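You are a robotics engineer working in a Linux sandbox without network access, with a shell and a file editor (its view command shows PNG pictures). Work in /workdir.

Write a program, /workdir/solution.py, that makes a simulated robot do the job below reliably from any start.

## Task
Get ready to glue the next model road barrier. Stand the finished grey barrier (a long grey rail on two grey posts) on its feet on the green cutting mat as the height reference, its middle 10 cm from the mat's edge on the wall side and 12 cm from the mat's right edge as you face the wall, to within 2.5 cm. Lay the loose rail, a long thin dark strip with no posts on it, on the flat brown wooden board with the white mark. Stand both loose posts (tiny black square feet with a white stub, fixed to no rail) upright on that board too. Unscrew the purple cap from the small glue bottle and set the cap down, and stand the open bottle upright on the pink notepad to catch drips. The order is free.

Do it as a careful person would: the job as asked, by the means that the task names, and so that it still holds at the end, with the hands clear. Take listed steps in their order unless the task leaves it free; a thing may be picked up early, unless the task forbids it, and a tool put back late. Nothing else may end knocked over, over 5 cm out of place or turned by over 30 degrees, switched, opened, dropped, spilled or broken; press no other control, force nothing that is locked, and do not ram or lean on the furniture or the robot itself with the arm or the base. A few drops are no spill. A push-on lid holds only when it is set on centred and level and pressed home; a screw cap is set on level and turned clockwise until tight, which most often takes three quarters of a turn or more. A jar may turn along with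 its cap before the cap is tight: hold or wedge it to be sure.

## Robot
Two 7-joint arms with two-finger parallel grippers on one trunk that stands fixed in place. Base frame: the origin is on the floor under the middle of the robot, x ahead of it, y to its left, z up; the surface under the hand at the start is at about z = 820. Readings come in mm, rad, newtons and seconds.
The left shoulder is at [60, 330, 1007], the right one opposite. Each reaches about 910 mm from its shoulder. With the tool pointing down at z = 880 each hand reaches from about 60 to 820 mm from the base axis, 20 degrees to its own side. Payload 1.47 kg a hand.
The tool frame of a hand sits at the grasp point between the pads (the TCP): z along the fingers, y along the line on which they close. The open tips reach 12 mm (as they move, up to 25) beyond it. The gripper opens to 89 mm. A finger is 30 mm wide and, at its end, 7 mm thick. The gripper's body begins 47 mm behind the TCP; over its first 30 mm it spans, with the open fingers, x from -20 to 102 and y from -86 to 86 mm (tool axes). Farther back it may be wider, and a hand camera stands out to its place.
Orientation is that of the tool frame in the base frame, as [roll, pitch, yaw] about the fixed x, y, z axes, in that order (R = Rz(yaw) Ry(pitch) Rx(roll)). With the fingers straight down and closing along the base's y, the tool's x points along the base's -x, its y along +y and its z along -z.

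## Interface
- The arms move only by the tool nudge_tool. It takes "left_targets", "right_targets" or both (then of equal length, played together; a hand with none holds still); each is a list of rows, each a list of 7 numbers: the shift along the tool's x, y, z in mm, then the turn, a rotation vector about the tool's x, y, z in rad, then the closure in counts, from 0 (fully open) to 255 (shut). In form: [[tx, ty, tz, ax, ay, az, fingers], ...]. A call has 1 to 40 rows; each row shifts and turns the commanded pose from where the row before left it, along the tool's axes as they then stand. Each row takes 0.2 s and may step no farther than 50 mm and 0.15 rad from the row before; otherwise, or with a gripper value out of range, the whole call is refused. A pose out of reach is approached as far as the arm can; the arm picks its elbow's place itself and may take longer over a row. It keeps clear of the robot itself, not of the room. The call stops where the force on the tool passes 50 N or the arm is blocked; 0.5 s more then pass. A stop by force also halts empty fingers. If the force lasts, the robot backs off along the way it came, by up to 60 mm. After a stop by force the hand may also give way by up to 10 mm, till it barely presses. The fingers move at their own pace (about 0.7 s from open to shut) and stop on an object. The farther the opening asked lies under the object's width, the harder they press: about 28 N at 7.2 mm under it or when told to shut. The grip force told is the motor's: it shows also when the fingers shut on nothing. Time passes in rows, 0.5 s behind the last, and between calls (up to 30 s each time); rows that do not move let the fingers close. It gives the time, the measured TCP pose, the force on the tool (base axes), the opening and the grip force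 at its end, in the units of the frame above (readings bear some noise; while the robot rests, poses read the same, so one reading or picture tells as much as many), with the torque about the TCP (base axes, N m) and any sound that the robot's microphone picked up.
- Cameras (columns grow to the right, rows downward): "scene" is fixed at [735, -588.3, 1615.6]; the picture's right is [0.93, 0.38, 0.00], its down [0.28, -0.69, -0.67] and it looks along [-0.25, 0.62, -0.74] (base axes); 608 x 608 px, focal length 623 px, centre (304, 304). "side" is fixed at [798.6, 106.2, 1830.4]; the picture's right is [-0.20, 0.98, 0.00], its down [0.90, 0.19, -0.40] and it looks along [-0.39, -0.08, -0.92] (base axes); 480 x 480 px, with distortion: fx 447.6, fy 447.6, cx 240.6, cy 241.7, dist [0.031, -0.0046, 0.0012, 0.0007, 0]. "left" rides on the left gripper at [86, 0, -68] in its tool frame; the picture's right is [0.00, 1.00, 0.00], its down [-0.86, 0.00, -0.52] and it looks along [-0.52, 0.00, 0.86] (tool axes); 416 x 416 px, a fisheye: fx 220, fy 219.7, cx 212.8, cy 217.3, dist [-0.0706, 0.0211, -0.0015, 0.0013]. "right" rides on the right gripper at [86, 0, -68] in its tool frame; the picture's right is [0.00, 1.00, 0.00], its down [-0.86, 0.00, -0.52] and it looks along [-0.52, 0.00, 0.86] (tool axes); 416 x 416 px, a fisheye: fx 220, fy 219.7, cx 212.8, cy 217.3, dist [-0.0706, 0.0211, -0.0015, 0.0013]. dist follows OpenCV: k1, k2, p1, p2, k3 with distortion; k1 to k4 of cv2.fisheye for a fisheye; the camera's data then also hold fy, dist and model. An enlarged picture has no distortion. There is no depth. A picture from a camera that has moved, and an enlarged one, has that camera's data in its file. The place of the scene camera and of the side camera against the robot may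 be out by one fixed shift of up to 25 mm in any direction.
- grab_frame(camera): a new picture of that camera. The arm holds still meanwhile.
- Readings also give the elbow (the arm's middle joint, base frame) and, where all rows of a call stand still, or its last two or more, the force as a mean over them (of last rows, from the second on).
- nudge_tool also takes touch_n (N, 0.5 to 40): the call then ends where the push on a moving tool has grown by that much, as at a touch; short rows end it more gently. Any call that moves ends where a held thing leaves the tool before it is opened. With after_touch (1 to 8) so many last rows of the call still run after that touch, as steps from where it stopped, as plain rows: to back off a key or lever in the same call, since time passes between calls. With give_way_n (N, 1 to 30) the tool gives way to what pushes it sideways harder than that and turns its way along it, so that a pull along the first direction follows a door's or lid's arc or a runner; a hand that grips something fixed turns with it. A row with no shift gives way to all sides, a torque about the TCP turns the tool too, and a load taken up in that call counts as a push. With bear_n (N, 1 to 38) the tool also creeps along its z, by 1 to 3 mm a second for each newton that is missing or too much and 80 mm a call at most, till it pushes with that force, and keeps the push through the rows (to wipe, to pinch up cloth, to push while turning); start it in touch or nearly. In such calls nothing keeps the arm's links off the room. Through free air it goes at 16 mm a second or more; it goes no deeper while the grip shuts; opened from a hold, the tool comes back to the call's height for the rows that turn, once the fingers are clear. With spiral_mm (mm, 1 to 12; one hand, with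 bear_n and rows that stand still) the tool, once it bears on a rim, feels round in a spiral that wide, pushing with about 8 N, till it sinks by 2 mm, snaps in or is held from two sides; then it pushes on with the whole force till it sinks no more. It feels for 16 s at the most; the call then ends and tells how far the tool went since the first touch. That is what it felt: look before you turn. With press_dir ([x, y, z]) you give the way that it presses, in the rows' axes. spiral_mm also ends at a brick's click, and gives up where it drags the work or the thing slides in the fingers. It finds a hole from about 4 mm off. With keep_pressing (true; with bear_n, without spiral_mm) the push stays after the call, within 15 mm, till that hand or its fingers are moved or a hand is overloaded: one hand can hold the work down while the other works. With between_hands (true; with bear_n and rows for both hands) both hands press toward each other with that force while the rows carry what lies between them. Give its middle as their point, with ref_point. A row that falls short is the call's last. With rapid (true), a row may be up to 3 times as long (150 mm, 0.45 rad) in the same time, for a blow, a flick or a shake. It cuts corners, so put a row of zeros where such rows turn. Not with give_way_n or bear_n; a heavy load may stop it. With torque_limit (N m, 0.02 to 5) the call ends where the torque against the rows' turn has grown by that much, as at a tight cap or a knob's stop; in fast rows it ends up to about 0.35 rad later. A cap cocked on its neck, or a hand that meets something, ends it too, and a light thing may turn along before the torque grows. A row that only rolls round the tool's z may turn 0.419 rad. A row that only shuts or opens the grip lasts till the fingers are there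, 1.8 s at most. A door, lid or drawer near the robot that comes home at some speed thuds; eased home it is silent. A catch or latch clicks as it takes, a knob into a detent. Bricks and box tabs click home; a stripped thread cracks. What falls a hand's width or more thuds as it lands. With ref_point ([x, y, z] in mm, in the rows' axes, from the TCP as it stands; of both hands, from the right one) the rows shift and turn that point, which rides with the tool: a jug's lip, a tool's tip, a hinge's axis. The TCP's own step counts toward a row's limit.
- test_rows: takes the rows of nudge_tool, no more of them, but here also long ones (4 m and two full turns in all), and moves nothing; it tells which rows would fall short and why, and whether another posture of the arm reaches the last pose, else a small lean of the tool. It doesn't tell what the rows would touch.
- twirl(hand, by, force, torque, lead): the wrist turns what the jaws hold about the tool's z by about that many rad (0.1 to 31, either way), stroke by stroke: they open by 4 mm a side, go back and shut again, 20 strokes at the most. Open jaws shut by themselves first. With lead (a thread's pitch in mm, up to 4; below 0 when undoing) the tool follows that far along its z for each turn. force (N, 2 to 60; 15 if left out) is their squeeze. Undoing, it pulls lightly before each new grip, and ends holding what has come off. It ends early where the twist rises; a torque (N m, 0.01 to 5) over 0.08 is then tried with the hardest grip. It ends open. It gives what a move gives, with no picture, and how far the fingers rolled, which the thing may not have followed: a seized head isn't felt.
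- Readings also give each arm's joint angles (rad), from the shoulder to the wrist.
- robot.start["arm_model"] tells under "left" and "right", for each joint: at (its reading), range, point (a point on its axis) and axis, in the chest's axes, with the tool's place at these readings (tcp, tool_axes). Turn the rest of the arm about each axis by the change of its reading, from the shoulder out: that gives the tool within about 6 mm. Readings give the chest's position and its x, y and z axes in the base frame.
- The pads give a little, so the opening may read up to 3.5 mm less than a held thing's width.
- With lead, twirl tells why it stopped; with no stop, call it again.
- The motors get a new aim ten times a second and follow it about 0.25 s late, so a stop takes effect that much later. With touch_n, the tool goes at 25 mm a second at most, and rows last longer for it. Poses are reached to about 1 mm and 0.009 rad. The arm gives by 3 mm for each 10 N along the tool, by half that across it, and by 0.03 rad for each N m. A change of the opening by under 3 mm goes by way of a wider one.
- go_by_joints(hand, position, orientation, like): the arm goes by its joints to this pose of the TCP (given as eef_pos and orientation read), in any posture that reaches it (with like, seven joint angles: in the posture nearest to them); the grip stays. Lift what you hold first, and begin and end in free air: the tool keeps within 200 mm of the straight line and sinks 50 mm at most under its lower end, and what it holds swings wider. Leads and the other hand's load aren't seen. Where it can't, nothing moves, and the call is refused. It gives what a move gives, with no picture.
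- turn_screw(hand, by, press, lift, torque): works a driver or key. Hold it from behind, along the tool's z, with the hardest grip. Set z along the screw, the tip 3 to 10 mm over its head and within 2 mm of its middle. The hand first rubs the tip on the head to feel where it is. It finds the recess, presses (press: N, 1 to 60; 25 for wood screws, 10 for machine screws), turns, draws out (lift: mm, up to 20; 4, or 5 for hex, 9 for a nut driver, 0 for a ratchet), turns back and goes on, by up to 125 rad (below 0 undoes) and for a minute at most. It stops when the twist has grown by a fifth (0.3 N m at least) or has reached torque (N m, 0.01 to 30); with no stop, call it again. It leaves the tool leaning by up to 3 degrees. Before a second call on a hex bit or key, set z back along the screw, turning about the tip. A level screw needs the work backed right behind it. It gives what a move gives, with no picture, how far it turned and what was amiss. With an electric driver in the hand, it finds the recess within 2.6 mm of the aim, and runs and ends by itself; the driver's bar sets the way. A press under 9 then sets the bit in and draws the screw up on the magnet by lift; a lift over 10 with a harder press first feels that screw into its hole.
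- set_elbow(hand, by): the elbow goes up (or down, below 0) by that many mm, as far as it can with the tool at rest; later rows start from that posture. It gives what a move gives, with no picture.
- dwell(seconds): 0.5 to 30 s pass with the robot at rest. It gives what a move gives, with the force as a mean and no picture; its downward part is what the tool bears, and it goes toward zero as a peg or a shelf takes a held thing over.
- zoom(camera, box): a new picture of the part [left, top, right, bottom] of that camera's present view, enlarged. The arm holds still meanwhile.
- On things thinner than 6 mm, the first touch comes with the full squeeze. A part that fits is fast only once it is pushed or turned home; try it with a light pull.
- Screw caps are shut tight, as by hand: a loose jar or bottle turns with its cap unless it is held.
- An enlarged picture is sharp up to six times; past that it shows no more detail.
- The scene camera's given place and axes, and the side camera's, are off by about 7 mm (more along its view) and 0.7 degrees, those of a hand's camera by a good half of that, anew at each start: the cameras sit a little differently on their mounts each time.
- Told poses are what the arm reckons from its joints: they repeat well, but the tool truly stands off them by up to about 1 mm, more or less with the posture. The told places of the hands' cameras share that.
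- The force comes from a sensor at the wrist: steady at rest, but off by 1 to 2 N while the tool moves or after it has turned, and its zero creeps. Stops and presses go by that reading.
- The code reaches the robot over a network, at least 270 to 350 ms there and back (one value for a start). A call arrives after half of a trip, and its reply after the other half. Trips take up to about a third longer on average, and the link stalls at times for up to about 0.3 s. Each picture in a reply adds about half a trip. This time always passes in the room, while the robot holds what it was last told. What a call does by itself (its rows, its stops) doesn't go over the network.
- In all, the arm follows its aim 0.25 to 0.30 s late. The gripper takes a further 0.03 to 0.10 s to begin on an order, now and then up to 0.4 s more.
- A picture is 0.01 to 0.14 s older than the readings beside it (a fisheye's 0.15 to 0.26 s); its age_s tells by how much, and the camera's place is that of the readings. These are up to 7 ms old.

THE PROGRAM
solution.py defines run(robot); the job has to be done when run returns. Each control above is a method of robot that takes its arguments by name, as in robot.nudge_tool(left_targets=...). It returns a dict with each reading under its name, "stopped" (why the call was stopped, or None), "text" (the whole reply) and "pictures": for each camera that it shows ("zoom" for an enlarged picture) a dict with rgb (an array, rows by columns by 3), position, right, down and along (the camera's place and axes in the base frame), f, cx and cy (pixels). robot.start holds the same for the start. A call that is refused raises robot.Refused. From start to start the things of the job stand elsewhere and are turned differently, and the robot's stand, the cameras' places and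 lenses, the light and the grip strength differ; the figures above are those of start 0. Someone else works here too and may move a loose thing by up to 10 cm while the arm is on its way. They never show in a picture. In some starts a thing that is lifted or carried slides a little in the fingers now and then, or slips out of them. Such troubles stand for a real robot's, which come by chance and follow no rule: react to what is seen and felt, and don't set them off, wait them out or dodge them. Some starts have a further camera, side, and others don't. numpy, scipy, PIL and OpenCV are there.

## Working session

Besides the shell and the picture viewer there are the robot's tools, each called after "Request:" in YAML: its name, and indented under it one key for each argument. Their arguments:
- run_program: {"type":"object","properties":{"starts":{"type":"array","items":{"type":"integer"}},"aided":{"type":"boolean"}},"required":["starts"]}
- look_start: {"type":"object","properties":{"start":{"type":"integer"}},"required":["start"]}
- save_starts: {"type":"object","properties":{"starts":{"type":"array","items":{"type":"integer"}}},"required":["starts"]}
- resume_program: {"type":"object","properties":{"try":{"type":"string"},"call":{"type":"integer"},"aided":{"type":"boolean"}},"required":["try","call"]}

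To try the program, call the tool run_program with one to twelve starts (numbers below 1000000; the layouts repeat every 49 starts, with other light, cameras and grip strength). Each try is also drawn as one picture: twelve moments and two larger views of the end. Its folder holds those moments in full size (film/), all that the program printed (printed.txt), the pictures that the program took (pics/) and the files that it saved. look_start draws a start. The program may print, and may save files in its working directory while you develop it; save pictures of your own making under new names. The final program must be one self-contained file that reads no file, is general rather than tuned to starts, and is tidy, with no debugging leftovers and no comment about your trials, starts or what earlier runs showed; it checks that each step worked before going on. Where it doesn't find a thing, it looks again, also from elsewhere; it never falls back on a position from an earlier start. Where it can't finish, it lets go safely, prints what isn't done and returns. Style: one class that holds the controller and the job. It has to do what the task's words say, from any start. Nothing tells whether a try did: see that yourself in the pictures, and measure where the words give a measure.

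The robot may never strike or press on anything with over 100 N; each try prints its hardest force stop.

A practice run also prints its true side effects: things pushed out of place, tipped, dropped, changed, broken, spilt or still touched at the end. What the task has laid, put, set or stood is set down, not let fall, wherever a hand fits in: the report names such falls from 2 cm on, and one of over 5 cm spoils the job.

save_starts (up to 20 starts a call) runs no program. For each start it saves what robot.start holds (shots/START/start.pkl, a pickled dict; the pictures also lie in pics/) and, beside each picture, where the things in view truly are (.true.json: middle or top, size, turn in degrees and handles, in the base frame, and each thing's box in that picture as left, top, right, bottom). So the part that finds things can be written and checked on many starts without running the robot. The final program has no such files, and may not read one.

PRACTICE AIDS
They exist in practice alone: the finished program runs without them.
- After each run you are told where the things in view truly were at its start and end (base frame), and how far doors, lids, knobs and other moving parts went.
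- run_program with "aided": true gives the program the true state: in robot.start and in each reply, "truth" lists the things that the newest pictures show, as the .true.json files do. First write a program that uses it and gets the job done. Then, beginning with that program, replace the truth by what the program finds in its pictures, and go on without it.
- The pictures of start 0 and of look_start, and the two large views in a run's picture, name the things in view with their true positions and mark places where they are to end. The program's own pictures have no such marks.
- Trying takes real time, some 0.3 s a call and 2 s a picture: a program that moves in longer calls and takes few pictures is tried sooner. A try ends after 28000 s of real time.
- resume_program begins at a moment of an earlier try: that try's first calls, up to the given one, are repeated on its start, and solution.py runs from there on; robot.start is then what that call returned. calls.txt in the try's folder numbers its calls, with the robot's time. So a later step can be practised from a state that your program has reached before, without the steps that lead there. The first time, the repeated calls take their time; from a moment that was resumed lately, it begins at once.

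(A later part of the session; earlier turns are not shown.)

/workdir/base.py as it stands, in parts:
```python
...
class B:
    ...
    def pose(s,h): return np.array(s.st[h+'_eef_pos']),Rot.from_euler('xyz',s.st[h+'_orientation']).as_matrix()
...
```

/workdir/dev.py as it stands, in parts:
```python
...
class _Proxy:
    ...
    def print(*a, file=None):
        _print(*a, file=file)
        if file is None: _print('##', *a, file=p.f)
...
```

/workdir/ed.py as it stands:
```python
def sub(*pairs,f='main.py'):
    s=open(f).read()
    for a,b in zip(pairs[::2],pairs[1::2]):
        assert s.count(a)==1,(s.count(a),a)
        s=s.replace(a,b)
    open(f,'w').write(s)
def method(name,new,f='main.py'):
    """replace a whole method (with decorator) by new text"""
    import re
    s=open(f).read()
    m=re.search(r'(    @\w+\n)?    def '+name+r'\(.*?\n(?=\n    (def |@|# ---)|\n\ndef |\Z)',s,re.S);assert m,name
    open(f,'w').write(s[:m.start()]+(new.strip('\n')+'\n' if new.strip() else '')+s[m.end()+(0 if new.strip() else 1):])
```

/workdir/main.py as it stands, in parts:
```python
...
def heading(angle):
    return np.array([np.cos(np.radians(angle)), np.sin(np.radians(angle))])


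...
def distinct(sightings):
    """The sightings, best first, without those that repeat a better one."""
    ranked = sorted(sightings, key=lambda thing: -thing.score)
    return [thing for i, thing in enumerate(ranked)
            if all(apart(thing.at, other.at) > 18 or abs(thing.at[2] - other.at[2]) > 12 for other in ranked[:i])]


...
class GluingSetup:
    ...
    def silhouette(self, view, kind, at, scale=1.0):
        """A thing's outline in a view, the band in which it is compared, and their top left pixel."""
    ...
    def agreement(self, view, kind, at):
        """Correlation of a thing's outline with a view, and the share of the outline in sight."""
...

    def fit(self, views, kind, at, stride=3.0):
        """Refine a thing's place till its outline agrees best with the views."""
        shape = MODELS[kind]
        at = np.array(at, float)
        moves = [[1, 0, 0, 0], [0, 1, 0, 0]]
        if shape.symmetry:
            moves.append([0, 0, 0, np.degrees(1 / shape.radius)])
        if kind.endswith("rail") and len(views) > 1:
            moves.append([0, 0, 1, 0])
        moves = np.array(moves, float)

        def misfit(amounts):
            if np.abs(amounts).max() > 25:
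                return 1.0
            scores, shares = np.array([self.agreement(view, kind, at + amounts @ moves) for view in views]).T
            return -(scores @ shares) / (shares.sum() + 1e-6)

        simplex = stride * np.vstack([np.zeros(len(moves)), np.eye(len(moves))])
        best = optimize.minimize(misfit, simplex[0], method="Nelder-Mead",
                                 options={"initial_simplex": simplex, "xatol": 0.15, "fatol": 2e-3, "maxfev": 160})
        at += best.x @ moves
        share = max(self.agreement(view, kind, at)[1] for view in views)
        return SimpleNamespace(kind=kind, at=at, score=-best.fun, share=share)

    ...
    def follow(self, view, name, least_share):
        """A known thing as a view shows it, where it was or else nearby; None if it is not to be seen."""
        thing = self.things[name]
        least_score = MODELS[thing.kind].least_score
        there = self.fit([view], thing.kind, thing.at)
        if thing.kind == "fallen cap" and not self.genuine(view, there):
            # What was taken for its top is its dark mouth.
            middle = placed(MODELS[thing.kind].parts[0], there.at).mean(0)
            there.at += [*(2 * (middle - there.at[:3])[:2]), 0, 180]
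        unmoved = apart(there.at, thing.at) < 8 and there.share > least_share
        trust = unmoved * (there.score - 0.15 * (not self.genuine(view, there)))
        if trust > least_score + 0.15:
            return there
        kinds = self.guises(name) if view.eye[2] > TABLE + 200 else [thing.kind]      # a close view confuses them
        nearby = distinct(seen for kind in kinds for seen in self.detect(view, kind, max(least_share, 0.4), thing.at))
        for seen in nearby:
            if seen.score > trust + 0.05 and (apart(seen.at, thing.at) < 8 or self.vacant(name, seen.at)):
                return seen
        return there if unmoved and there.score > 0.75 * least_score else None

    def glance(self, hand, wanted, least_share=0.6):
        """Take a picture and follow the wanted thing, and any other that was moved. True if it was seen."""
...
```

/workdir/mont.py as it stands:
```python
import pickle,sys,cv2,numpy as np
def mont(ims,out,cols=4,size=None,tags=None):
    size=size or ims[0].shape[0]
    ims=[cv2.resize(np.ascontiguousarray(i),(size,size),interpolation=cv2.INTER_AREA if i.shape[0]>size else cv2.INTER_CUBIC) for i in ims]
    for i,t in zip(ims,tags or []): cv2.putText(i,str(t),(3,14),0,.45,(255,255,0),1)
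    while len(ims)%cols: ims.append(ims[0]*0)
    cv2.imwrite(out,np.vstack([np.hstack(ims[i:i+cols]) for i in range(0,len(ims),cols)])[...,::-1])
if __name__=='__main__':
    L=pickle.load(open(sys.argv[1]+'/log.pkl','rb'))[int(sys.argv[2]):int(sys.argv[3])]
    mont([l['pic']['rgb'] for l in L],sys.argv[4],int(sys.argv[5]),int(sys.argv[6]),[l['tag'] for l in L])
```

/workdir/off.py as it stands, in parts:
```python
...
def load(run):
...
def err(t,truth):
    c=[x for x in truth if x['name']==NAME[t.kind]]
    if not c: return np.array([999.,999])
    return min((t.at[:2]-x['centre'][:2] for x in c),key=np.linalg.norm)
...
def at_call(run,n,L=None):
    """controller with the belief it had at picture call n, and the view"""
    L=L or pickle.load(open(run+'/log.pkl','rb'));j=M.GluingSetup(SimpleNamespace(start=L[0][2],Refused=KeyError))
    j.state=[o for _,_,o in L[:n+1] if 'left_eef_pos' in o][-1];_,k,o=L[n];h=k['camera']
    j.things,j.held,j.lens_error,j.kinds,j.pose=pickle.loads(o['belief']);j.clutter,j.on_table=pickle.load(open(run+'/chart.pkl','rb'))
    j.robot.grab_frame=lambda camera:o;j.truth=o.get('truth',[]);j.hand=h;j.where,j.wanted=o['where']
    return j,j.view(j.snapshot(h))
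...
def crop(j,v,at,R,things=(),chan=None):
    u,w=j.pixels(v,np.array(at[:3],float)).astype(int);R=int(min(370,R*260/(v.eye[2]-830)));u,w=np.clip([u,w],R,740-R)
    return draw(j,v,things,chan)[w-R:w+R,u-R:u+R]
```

```bash
cd /workdir && grep "rail grab_frame.*glance<put_in_place" runs/033_start82/trace.txt; cat > t7.py <<'E'
from off import *
ims=[]
for run,n in(('runs/031_start30',123),('runs/033_start79',128),('runs/033_start82',int(sys.argv[1]))):
    j,v=at_call(run,n);t=j.things['board'];d=M.heading(t.at[3]);d*=np.sign(d@M.heading(j.pose[j.hand][3]))
    print(run,v.eye,[int(100*j.agreement(v,'board',t.at+[*(k*d),0,0])[0]) for k in range(-15,16,1)])
    e=np.r_[t.at[:2]+125*d,829];ims+=[crop(j,v,e,70,[t]),crop(j,v,e,70,[t],'brown')]
    im,band,c=j.silhouette(v,'board',t.at);print(im.shape,c);ims+=[np.dstack([im,band*255,im*0]).astype('u1')]
mont(ims,'my/a.png',3,400)
E
python3 t7.py $(grep "rail grab_frame.*glance<put_in_place" runs/033_start82/trace.txt | head -1 | cut -d' ' -f1)
```

```text
136 rail grab_frame left glance<put_in_place
139 rail grab_frame left glance<put_in_place
142 rail grab_frame left glance<put_in_place
runs/031_start30 [519.6 -70.3 949.3] [41, 41, 41, 40, 40, 40, 39, 38, 36, 31, 25, 21, 18, 18, 19, 24, 35, 44, 52, 57, 58, 57, 51, 45, 39, 32, 28, 26, 26, 27, 28]
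(582, 280) [278 359]
runs/033_start79 [522.2 -72.1 958.5] [39, 39, 39, 39, 38, 37, 34, 31, 29, 24, 19, 18, 19, 21, 25, 33, 44, 51, 55, 58, 59, 55, 50, 44, 38, 32, 29, 27, 27, 28, 29]
(540, 259) [281 363]
runs/033_start82 [513.6  37.1 954.6] [44, 44, 44, 44, 44, 44, 45, 45, 45, 46, 46, 46, 46, 46, 47, 48, 48, 49, 49, 50, 50, 50, 50, 50, 50, 50, 50, 50, 50, 50, 50]
(571, 315) [270  80]
```

View /workdir/my/a.png

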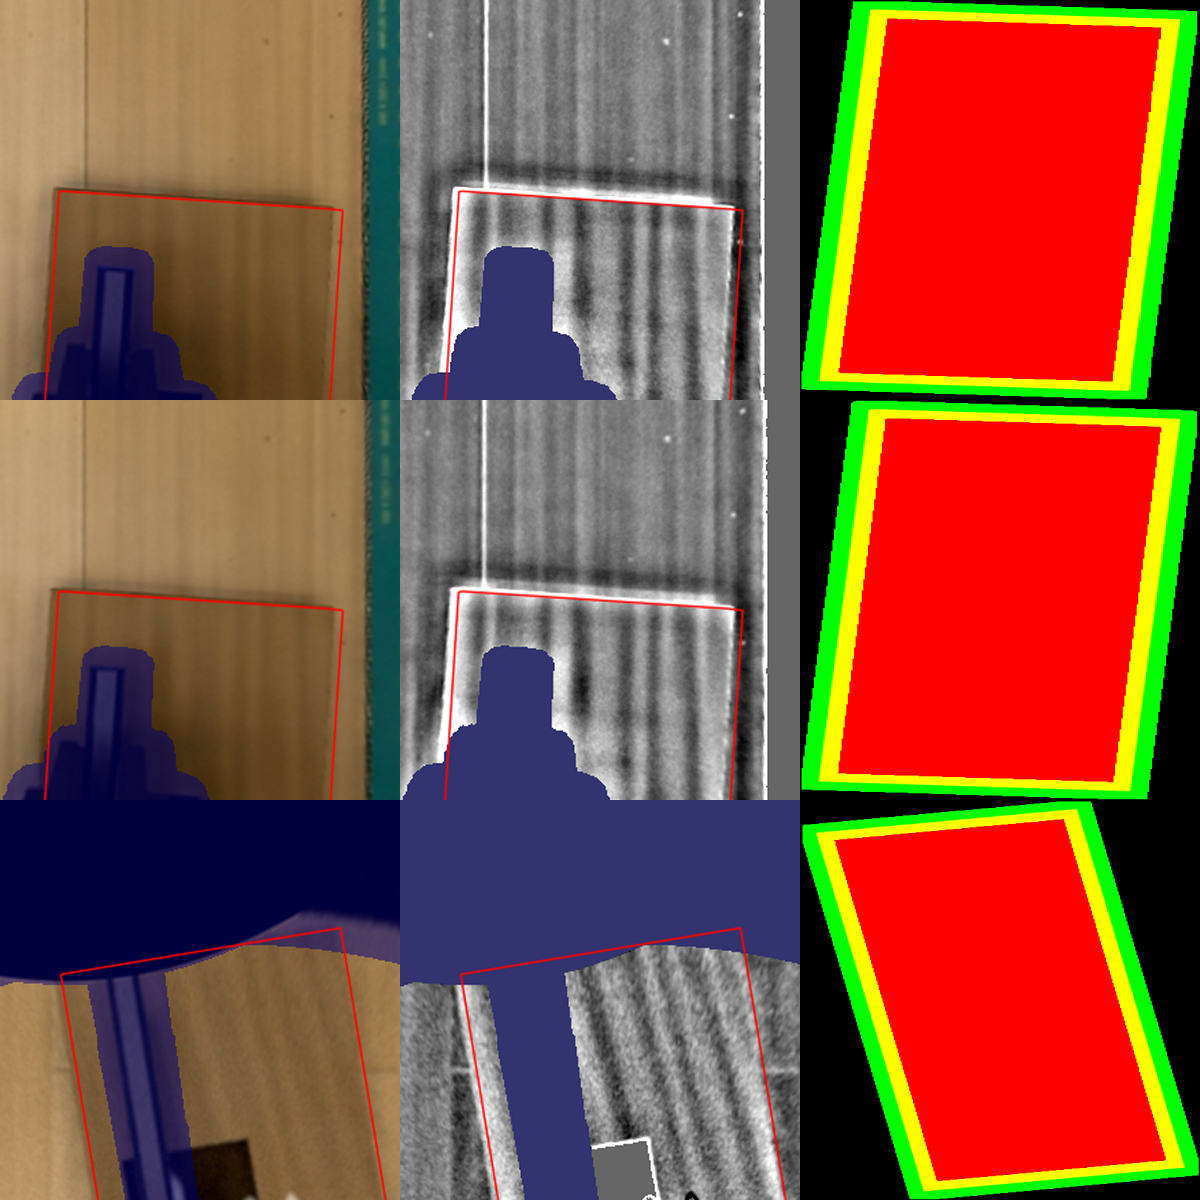

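```bash
cd /workdir && python3 - <<'E'
from ed import *
sub('''    def fit(self, views, kind, at, stride=3.0):
        """Refine a thing's place till its outline agrees best with the views."""
''','''    def fit(self, views, kind, at, stride=3.0, scope=25.0):
        """Refine a thing's place, by `scope` at most each way, till its outline agrees best with the views."""
''','''            if np.abs(amounts).max() > 25:
''','''            if np.abs(amounts).max() > scope:
''','''        there = self.fit([view], thing.kind, thing.at)
''','''        scope = 5.5 if self.held else 25      # what shows past a load may leave an outline free to slide
        there = distinct(self.fit([view], thing.kind, thing.at, stride, scope) for stride in (3, -3))[0]
''')
E
cat > t6.py <<'E'
"""replay all glances of runs with the present code: report wanted not seen, or errors > 5 mm"""
from off import *
import os
for r in sorted(sum((glob.glob(a+'/log.pkl') for a in sys.argv[2:]),[]))[int(sys.argv[1])::2]:
    run=os.path.dirname(r);L=pickle.load(open(r,'rb'));out=[];cnt=0
    for n,(name,k,o) in enumerate(L):
        if name=='grab_frame' and 'glance' in o['where'][0]:
            j,v=at_call(run,n,L);st=o['where'][0];share=.35 if 'take_hold' in st else .6 if 'find' in st else .1
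            before={a:(t.at.copy(),t.kind) for a,t in j.things.items()};ok=j.glance(j.hand,j.wanted,share);cnt+=1
            if not ok: out.append(f'{n} {j.wanted} unseen (off {np.linalg.norm(err(j.things[j.wanted],j.truth)):.0f})')
            for a in j.sighted:
                t=j.things[a];e=np.linalg.norm(err(t,j.truth))
                if 5<e<900 or t.kind!=before[a][1]: out.append(f'{n} {a} {t.kind} err {e:.0f}')
    print(run[5:],cnt,' | '.join(out),flush=True)
E
export OMP_NUM_THREADS=1 OPENBLAS_NUM_THREADS=1; time (python3 t6.py 0 'runs/033*' 'runs/031_start30' 'runs/028_start10*' > my/o0 & python3 t6.py 1 'runs/033*' 'runs/031_start30' 'runs/028_start10*' > my/o1; wait); cat my/o0 my/o1
```

```text
028_start100 31 
028_start102 28 
028_start106 27 
031_start30 34 
033_start30 30 
033_start78 27 
033_start80 27 
033_start82 31 
028_start101 29 
028_start104 27 
028_start108 28 
033_start29 26 108 rail rail err 5
033_start77 27 
033_start79 29 24 barrier unseen (off 99)
033_start81 27 
real	2m12.660s
user	3m59.694s
sys	0m0.491s
```

```bash
cd /workdir && cp main.py my/main_v12.py && awk 'length>120' main.py | wc -l && wc -l main.py && cp main.py solution.py && python3 -c "import solution" && sed -n 1,420p main.py
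```

```text
0
1306 main.py
"""Lay out the parts for gluing a model road barrier and open the glue bottle.

Lengths are in mm and angles in degrees, in the base frame. A hand's pose is
[x, y, z, facing, tilt]: the pinch point between the finger ends, the heading of the hand's camera
side, and how far the fingers lean from straight down toward that heading. A thing's place is
[x, y, z, yaw], with z at its foot.
"""
from contextlib import suppress
from functools import lru_cache
from itertools import product
from types import SimpleNamespace

import cv2
import numpy as np
from scipy import ndimage, optimize
from scipy.spatial.transform import Rotation

TABLE = 820.0
TRAVEL = 1000.0
SHOULDER = {"left": np.array([60.0, 330.0, 1007.0]), "right": np.array([60.0, -330.0, 1007.0])}
OTHER = {"left": "right", "right": "left"}
REACH = 632.0                             # from the shoulder to where the wrist bends
PINCH = 14.0                              # from the TCP to the pinch point
TIP = 11.0                                # from the pinch point to the nearly shut finger ends
LENS = np.array([86.0, 0.0, -82.0])       # a hand's camera, from the pinch point in tool axes
WIDE = 89.0
SKIM_GAP = 8.0                            # under a carried thing, till it has to rise over something
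CARRY_GAP = 20.0                          # from then on; it allows for some sliding in the fingers
CAP_SEAT, CAP_PINCH = 56.0, 76.0          # the cap's rim, and where it is gripped, over the bottle's foot
WORKPLACE = (430.0, -80.0)                # both hands work well together here
HANDOVER = (430.0, 0.0, 1100.0)           # where the rail's middle is as it passes from hand to hand
PARK = {"left": [400, 400, 1030, 0, 10], "right": [400, -400, 1030, 0, 10]}
PARK_JOINTS = np.array([0.2, -0.65, -0.3, 2.4, -0.2, 1.2, 0.0])
SURVEYS = ({"left": [[480, 150, 1020, -90, 10], [620, 120, 1020, -20, 15], [420, 240, 1020, 10, 10]],
            "right": [[460, -190, 1020, 90, 10], [680, -130, 1020, 10, 15], [420, -360, 1020, -10, 10]]},
           {"left": [[270, 60, 1020, -80, 10], [520, 400, 1020, 20, 10]],
            "right": [[260, -200, 1020, 80, 10], [270, -380, 1020, 80, 10], [520, -300, 1000, 0, 10],
                      [380, -500, 1020, -30, 10]]})

VIEW_F, VIEW_C = 260.0, 370               # focal length and centre of a straight-down view
CELL = 4.0                                # of the height map
GRID = np.stack(np.meshgrid(np.arange(100, 1100, CELL), np.arange(-800, 700, CELL), indexing="ij"), -1)


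def heading(angle):
    return np.array([np.cos(np.radians(angle)), np.sin(np.radians(angle))])


def box(xs, ys, zs):
    return np.array(list(product(xs, ys, zs)), float)


def slab(length, width, low, high, x=0.0, y=0.0):
    return box((x - length / 2, x + length / 2), (y - width / 2, y + width / 2), (low, high))


def drum(radius, low, high, top_radius=None):
    turn = np.linspace(0, 2 * np.pi, 16, endpoint=False)
    return np.vstack([np.c_[r * np.cos(turn), r * np.sin(turn), np.full(16, z)]
                      for r, z in ((radius, low), (top_radius or radius, high))])


def model(colour, symmetry, least_score, *parts):
    """Convex parts whose outline shows in one colour channel and repeats every `symmetry` degrees."""
    points = np.vstack(parts)
    return SimpleNamespace(colour=colour, symmetry=symmetry, least_score=least_score, parts=parts,
                           radius=np.hypot(points[:, 0], points[:, 1]).max(), height=points[:, 2].max())


def fallen(shape, angle):
    """The model of a thing that has toppled by an angle, turned so that it fell toward x."""
    parts = [Rotation.from_euler("xz", [angle, 90], degrees=True).apply(part) for part in shape.parts]
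    origin = [0.4 * shape.height * np.sin(np.radians(angle)), 0, np.vstack(parts)[:, 2].min()]
    return model(shape.colour, 360, shape.least_score, *[part - origin for part in parts])


def all_round(step, *tilts):
    """Pairs of a hand's facing and tilt, the facings `step` apart."""
    return [(facing, tilt) for tilt in tilts for facing in range(0, 360, step)]


def grasps(opening, widths, clearances, aims, xs=(0,), ys=(0,)):
    """Poses of a hand in a thing's frame, with the finger ends a clearance above its foot, and their costs."""
    options = [(np.array([x, y, clearance + heading(abs(tilt)) @ [TIP, 15], facing, tilt]),
                60 * clearances.index(clearance) + (tilt + abs(x)) / 2)
               for clearance, x, y, (facing, tilt) in product(clearances, xs, ys, aims)]
    return SimpleNamespace(opening=opening, widths=widths, options=options)


BOTTLE_BODY = (drum(13.5, 3, 49), drum(13.5, 49, 56, 8))
MODELS = {
    "mat": model("green", 180, 0.6, slab(450, 300, 0, 3)),
    "board": model("brown", 180, 0.45, slab(250, 100, 0, 9)),
    "pad": model("pink", 90, 0.75, slab(76, 76, 0, 10)),
    "barrier": model("grey", 360, 0.7, slab(210, 3, 8, 19, y=-7),
                     *[slab(20, 20, 0, 3, x) for x in (-70, 70)], *[slab(5.5, 11, 3, 19, x) for x in (-70, 70)]),
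    "rail": model("grey or blue", 180, 0.7, slab(210, 10, 0, 3)),
    "post": model("neutral", 90, 0.7, slab(20, 20, 0, 3), slab(7, 7, 3, 18)),
    "bottle": model("glue", 0, 0.7, *BOTTLE_BODY, drum(10, 56, 88)),
    "open bottle": model("glue", 0, 0.6, *BOTTLE_BODY, drum(7, 56, 65), drum(4, 65, 85, 1.5)),
    "cap": model("purple", 0, 0.7, drum(10, 0, 32)),
}
TOPPLES = {"barrier": 95, "post": 110, "bottle": 90, "open bottle": 90, "cap": 90}
MODELS.update({"fallen " + kind: fallen(MODELS[kind], angle) for kind, angle in TOPPLES.items()})
MODELS.update({"upturned barrier": fallen(MODELS["barrier"], 180), "face-up barrier": fallen(MODELS["barrier"], 255),
               "upturned rail": MODELS["rail"]})
# What a quarter turn makes of each thing that is off its foot.
FALLEN = {"face-up barrier": "upturned barrier", "upturned barrier": "fallen barrier",
          **{"fallen " + kind: kind for kind in TOPPLES}}
GRASPS = {
    "barrier": grasps(20, (0.5, 7), (3.5, 10.5), all_round(180, 0, 15, 25, 35, 45), xs=(0, -40, 40), ys=(-7,)),
    "rail": grasps(22, (6, 12), (-4, 0), all_round(180, 15), xs=(0, -35, 35, -65, 65, -90, 90)),
    "post": grasps(26, (2, 13), (5.5, 10.5), all_round(90, 0, 15)),
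    "bottle": grasps(45, (22, 30), (28,), all_round(30, 0, 20)),
    "cap": grasps(34, (16, 23), (8,), all_round(30, 0, 20)),
    "fallen barrier": grasps(34, (16, 23), (5,), all_round(180, -25, 10), ys=(-70, 70)),
    "upturned barrier": grasps(34, (16, 23), (2,), all_round(180, -25, 10), xs=(8,), ys=(-70, 70)),
    "face-up barrier": grasps(34, (16, 23), (4,), [(0, -25), (180, 25)], xs=(14,), ys=(-70, 70)),
    "fallen cap": grasps(34, (16, 23), (1.5,), all_round(180, -25, 10), xs=(9,)),
    "fallen post": grasps(34, (3, 23), (1.5,), all_round(180, -25, 10), xs=(2,)),
    "fallen bottle": grasps(45, (22, 30), (1.5, 8), all_round(180, -25, 10)),
}
GRASPS.update({"open bottle": GRASPS["bottle"], "fallen open bottle": GRASPS["fallen bottle"],
               "upturned rail": GRASPS["rail"]})
ON_ITS_SIDE = ("fallen barrier", "face-up barrier")
RIGHTING = np.array([0, 0, 0, 0, 90])     # the change of a hand's pose that stands a fallen thing up
SURFACES = ("mat", "board", "pad")
DESTINATIONS = {"barrier": "mat", "cap": None, "bottle": "pad", "rail": "board",
                "first post": "board", "second post": "board"}


def bearing(vector):
    return np.degrees(np.arctan2(vector[1], vector[0]))


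def wrapped(angle, period=360):
    return (angle + period / 2) % period - period / 2


def apart(a, b):
    return float(np.hypot(a[0] - b[0], a[1] - b[1]))


def placed(points, at):
    """Points of a thing or hand, turned and shifted to the place `at` (or to each of many)."""
    points, at = np.asarray(points, float), np.asarray(at, float)[..., None, :]
    cos, sin = np.cos(np.radians(at[..., 3])), np.sin(np.radians(at[..., 3]))
    x, y, z = points.T
    return np.stack([at[..., 0] + cos * x - sin * y, at[..., 1] + sin * x + cos * y, at[..., 2] + z], -1)


def raised(pose, by):
    return np.asarray(pose, float) + [0, 0, by, 0, 0]


def tool_axes(facing, tilt):
    return Rotation.from_euler("yz", [-tilt, facing], degrees=True).as_matrix() * [1, -1, -1]


def hand_boxes(opening):
    """Fingers, links, body, camera and wrist as boxes about the pinch point, in tool axes."""
    y = opening / 2
    tip = np.sqrt(55 ** 2 - (y - 8.9) ** 2) - 55 + TIP
    finger = [box((-15, 15), (y, y + 7), (tip - 16, tip)), box((-15, 15), (y, y + 14), (tip - 36, tip - 16)),
              box((-16, 16), (min(y, 20), y + 24), (tip - 68, tip - 36)),
              box((-8, 8), (y, y + 46), (tip - 100, tip - 68))]
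    return finger + [part * [1, -1, 1] for part in finger] + [
        box((-23, 23), (-50, 50), (-90, -61)), box((-34, 34), (-50, 50), (-155, -90)),
        box((-55, -33), (-21, 21), (-139, -97)), box((76, 109), (-12, 12), (-110, -76)),
        box((-42, 42), (-42, 42), (-310, -155))]


def filled(part, spacing=6.0):
    """Points all through a part's bounding box."""
    return box(*[np.linspace(a, b, int((b - a) / spacing) + 2) for a, b in zip(part.min(0), part.max(0))])


@lru_cache
def hand_points(tilt, opening):
    """The underside of a hand that faces along x, as points about its pinch point."""
    points = np.vstack([filled(part, 4) for part in hand_boxes(opening)]) @ tool_axes(0, tilt).T
    points = points[np.argsort(points[:, 2])]
    return points[np.unique(np.rint(points[:, :2] / CELL), axis=0, return_index=True)[1]]


def laden_points(kind, grasp):
    """The same for a hand together with the thing that it holds."""
    load = np.vstack([filled(part) for part in MODELS[kind].parts]) - grasp[:3]
    hand = np.maximum(hand_points(round(grasp[4]), GRASPS[kind].opening), [-np.inf, -np.inf, -grasp[2]])
    return np.vstack([hand, placed(load, [0, 0, 0, -grasp[3]])])


def hand_pose(hand, grasp, at):
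    """The pose of a hand that has this grasp on a thing at this place."""
    point = placed([grasp[:3]], at)[0]
    outward = bearing(point - SHOULDER[hand])
    return np.r_[point, outward + wrapped(at[3] + grasp[3] - outward), grasp[4]]


def load_place(grasp, pose):
    """The place of a thing that a hand in this pose has this grasp on."""
    yaw = pose[3] - grasp[3]
    return np.r_[placed([-grasp[:3]], [*pose[:3], yaw])[0], yaw]


def can_right(grasp):
    """Only a hand that faces the top of a fallen thing, its fingers leaning back, can lean on till that stands."""
    return grasp[3] == 0 and grasp[4] < 0


def lift_needed(points, pose, heights):
    """How far a hand's points must rise from this pose (or each of many) to clear the heights."""
    points = placed(points, pose)
    return (heights[cells(points)] - points[..., 2]).max(-1)


def cells(points):
    index = np.rint((np.asarray(points)[..., :2] - GRID[0, 0]) / CELL).astype(int)
    return index[..., 0].clip(0, GRID.shape[0] - 1), index[..., 1].clip(0, GRID.shape[1] - 1)


def grown(image, radius):
    size = 2 * int(round(radius)) + 1
    return cv2.dilate(image, cv2.getStructuringElement(cv2.MORPH_ELLIPSE, (size, size)))


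def distinct(sightings):
    """The sightings, best first, without those that repeat a better one."""
    ranked = sorted(sightings, key=lambda thing: -thing.score)
    return [thing for i, thing in enumerate(ranked)
            if all(apart(thing.at, other.at) > 18 or abs(thing.at[2] - other.at[2]) > 12 for other in ranked[:i])]


def darkening(cut):
    """By what share each point of a cut through a picture is darker than both sides of it."""
    return 1 - cut / (np.minimum(np.maximum.accumulate(cut), np.maximum.accumulate(cut[::-1])[::-1]) + 1e-3)


def ramp(value, zero, one):
    return np.clip((value - zero) / (one - zero), 0, 1)


class GluingSetup:
    """The controller and the job. A step that goes wrong raises RuntimeError and is tried anew."""

    def __init__(self, robot):
        self.robot = robot
        self.state = robot.start
        self.troubles = (RuntimeError, robot.Refused)
        self.pose = {}
        self.axes = {}
        self.opening = {hand: WIDE for hand in SHOULDER}
        self.held = {}
        self.lens_error = {hand: np.zeros(6) for hand in SHOULDER}
        self.things = {}
        self.sighted = set()              # seen since a hand last went for anything
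        self.tried = []                   # the poses in which a hand has gone for anything
        self.in_the_way = None            # a thing to be set aside before the next step
        self.clutter = np.full(GRID.shape[:2], TABLE, np.float32)
        self.on_table = np.zeros(GRID.shape[:2], bool)
        for hand in SHOULDER:
            # A facing counts whole turns, so begin from the way in which the wrist is wound.
            arm = robot.start["arm_model"][hand]
            self.pose[hand] = np.array([0, 0, 0, np.degrees(arm["at"][6]) * np.sign(arm["axis"][6][2]), 0])
            self.read_pose(hand)

    # ------------------------------------------------------------------ motion

    def measured(self, hand):
        axes = Rotation.from_euler("xyz", self.state[hand + "_orientation"]).as_matrix()
        return self.state[hand + "_eef_pos"] + PINCH * axes[:, 2], axes

    def read_pose(self, hand):
        """Take the measured pose for the commanded one."""
        point, axes = self.measured(hand)
        before = self.pose[hand][3]
        facing = before + wrapped(bearing(axes[:, 1]) + 90 - before)
        self.pose[hand] = np.r_[point, facing, np.degrees(np.arctan2(axes[2, 0], -axes[2, 2]))]
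        self.axes[hand] = axes

    def closure(self, hand):
        return float(np.clip(255 - 2.87 * self.opening[hand], 0, 255))

    def width(self, hand):
        return self.state[hand + "_grip_width"]

    def move(self, hand, *waypoints, step=36.0, turn=7.5, touch=None):
        """Go through the poses, `step` mm and `turn` degrees a row at most. True if a touch ended it."""
        pose, axes, rows = self.pose[hand], self.axes[hand], []
        for goal in np.array(waypoints, float):
            count = max(1, np.linalg.norm((goal - pose)[:3]) / step, np.linalg.norm((goal - pose)[3:]) / turn)
            for on_line in np.linspace(pose, goal, int(np.ceil(count)) + 1)[1:]:
                after = self.within_reach(hand, on_line)
                turned = tool_axes(*after[3:])
                shift = (after - pose)[:3] - PINCH * (turned - axes)[:, 2]
                rows.append(np.r_[axes.T @ shift, Rotation.from_matrix(axes.T @ turned).as_rotvec(),
                                  self.closure(hand)].tolist())
                pose, axes = after, turned
        options = {"touch_n": touch} if touch else {}
        self.pose[hand] = (self.pose[hand] + pose) / 2
        for first in range(0, len(rows), 40):
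            self.state = self.robot.nudge_tool(**{hand + "_targets": rows[first:first + 40]}, **options)
            if self.state["stopped"]:
                self.read_pose(hand)
                if touch and "as was asked" in self.state["stopped"]:
                    return True
                raise RuntimeError(self.state["stopped"])
        self.pose[hand], self.axes[hand] = pose, axes
        if np.linalg.norm(self.measured(hand)[0] - pose[:3]) > 8:
            self.read_pose(hand)
            raise RuntimeError(f"the {hand} hand fell short of its aim")
        return False

    def grip(self, hand, opening):
        self.opening[hand] = opening
        self.state = self.robot.nudge_tool(**{hand + "_targets": [[0] * 6 + [self.closure(hand)]] * 2})
        return self.width(hand)

    def rise(self, hand):
        x, y, z, facing, tilt = self.pose[hand]
        if z < TRAVEL - 1:
            self.move(hand, [x, y, TRAVEL, facing, max(tilt, 10)])

    def fly(self, hand, pose):
        """Take the empty hand, open, to a pose over the top of everything; park the other one first."""
        self.park(OTHER[hand])
        start, end = self.pose[hand].copy(), self.within_reach(hand, pose)
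        heights = self.height_map(margin=30)
        safe = max(at[2] + lift_needed(hand_points(round(at[4], -1), WIDE), at, heights)
                   for at in np.linspace(start, end, 15))
        start[2], end[2] = np.maximum([start[2], end[2]], min(safe + 25, TRAVEL + 20))
        self.opening[hand] = WIDE
        self.move(hand, start, end, pose)
        self.raise_elbow(hand)

    def raise_elbow(self, hand):
        """Keep the elbow up, where the arm reaches farthest and stays well clear of the bench."""
        elbow = self.state[hand + "_elbow"] - SHOULDER[hand]
        wrist = self.wrist(hand, self.pose[hand])
        if abs(elbow[:2] @ heading(bearing(wrist) + 90)) > 120:
            self.state = self.robot.set_elbow(hand=hand, by=250)

    def park(self, hand):
        """Take a hand to its own side of the bench."""
        if apart(self.pose[hand], PARK[hand]) > 5:
            self.rise(hand)
            self.move(hand, PARK[hand])
            if np.abs(self.state[hand + "_joint angles"] - PARK_JOINTS).max() > 1.6 and not self.held:
                self.unwind(hand)

    def unwind(self, hand):
        """Park a hand that is in free air by way of its joints, in the posture that leaves them the most play."""
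        axes = tool_axes(*PARK[hand][3:])
        with suppress(self.robot.Refused):
            self.state = self.robot.go_by_joints(
                hand=hand, position=(PARK[hand][:3] - PINCH * axes[:, 2]).tolist(),
                orientation=Rotation.from_matrix(axes).as_euler("xyz").tolist(), like=PARK_JOINTS.tolist())
            self.pose[hand] = np.array(PARK[hand], float)
            self.read_pose(hand)

    @staticmethod
    def wrist(hand, pose):
        """Where the wrist is, from the shoulder."""
        return pose[:3] - 261 * tool_axes(*pose[3:])[:, 2] - SHOULDER[hand]

    def within_reach(self, hand, pose):
        """The pose, drawn in toward the shoulder as far as need be."""
        pose = np.array(pose, float)
        while self.stretch(hand, pose) > REACH:
            pose[:2] -= 5 * heading(bearing(pose[:3] - SHOULDER[hand]))
        return pose

    def stretch(self, hand, pose):
        along, wrist = tool_axes(*pose[3:])[:, 2], self.wrist(hand, pose)
        return np.hypot(np.linalg.norm(np.cross(wrist, along)) - 76, wrist @ along)

    def reaches(self, hand, pose):
        return 200 < self.stretch(hand, pose) < REACH and abs(pose[3] - bearing(self.wrist(hand, pose))) < 140

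    def feel_down(self, hand, lowest):
        """Lower the hand till it or its load rests on something, felt twice over. False if nothing was met."""
        met = np.inf
        while self.move(hand, raised(self.pose[hand], lowest - self.pose[hand][2]), step=1.0, touch=2.5):
            if self.pose[hand][2] > met - 0.6:
                return True
            met = self.pose[hand][2]
        return met < np.inf

    # ------------------------------------------------------------------ pictures

    def snapshot(self, hand, picture=None):
        if picture is None:
            picture = self.robot.grab_frame(camera=hand)["pictures"][hand]
        point, axes = self.measured(hand)
        own = [point + filled(part, 10) @ axes.T for part in hand_boxes(self.width(hand))[:10]]
        if hand in self.held:
            load = self.things[self.held[hand].name]
            own += [placed(filled(part, 10), load.at) for part in MODELS[load.kind].parts]
        return SimpleNamespace(hand=hand, picture=picture, own=own)

    @staticmethod
    def camera(shot, error):
        """Place and axes (as columns) of a picture's camera, given its error on the mount."""
        axes = np.array([shot.picture[key] for key in ("right", "down", "along")]).T
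        return shot.picture["position"] + axes @ error[:3], axes @ Rotation.from_rotvec(error[3:]).as_matrix()

    @staticmethod
    def lens_pixels(picture, rays):
        """Where rays, given in the camera's axes, fall in its fisheye picture."""
        off_axis = np.maximum(np.hypot(rays[..., 0], rays[..., 1]), 1e-9)
        angle = np.arctan2(off_axis, rays[..., 2])
        scale = angle * np.polyval([*picture["dist"][::-1], 1], np.minimum(angle, 1.4) ** 2) / off_axis
        return (rays[..., :2] * scale[..., None] * [picture["f"], picture["fy"]]
                + [picture["cx"] - 0.5, picture["cy"] - 0.5]).astype(np.float32)

    def view(self, shot):
        """A hand's picture as if taken straight down, with a one-byte channel for each colour sought."""
        picture = shot.picture
        eye, axes = self.camera(shot, self.lens_error[shot.hand])
        usable = np.ones(picture["rgb"].shape[:2], np.uint8)
```

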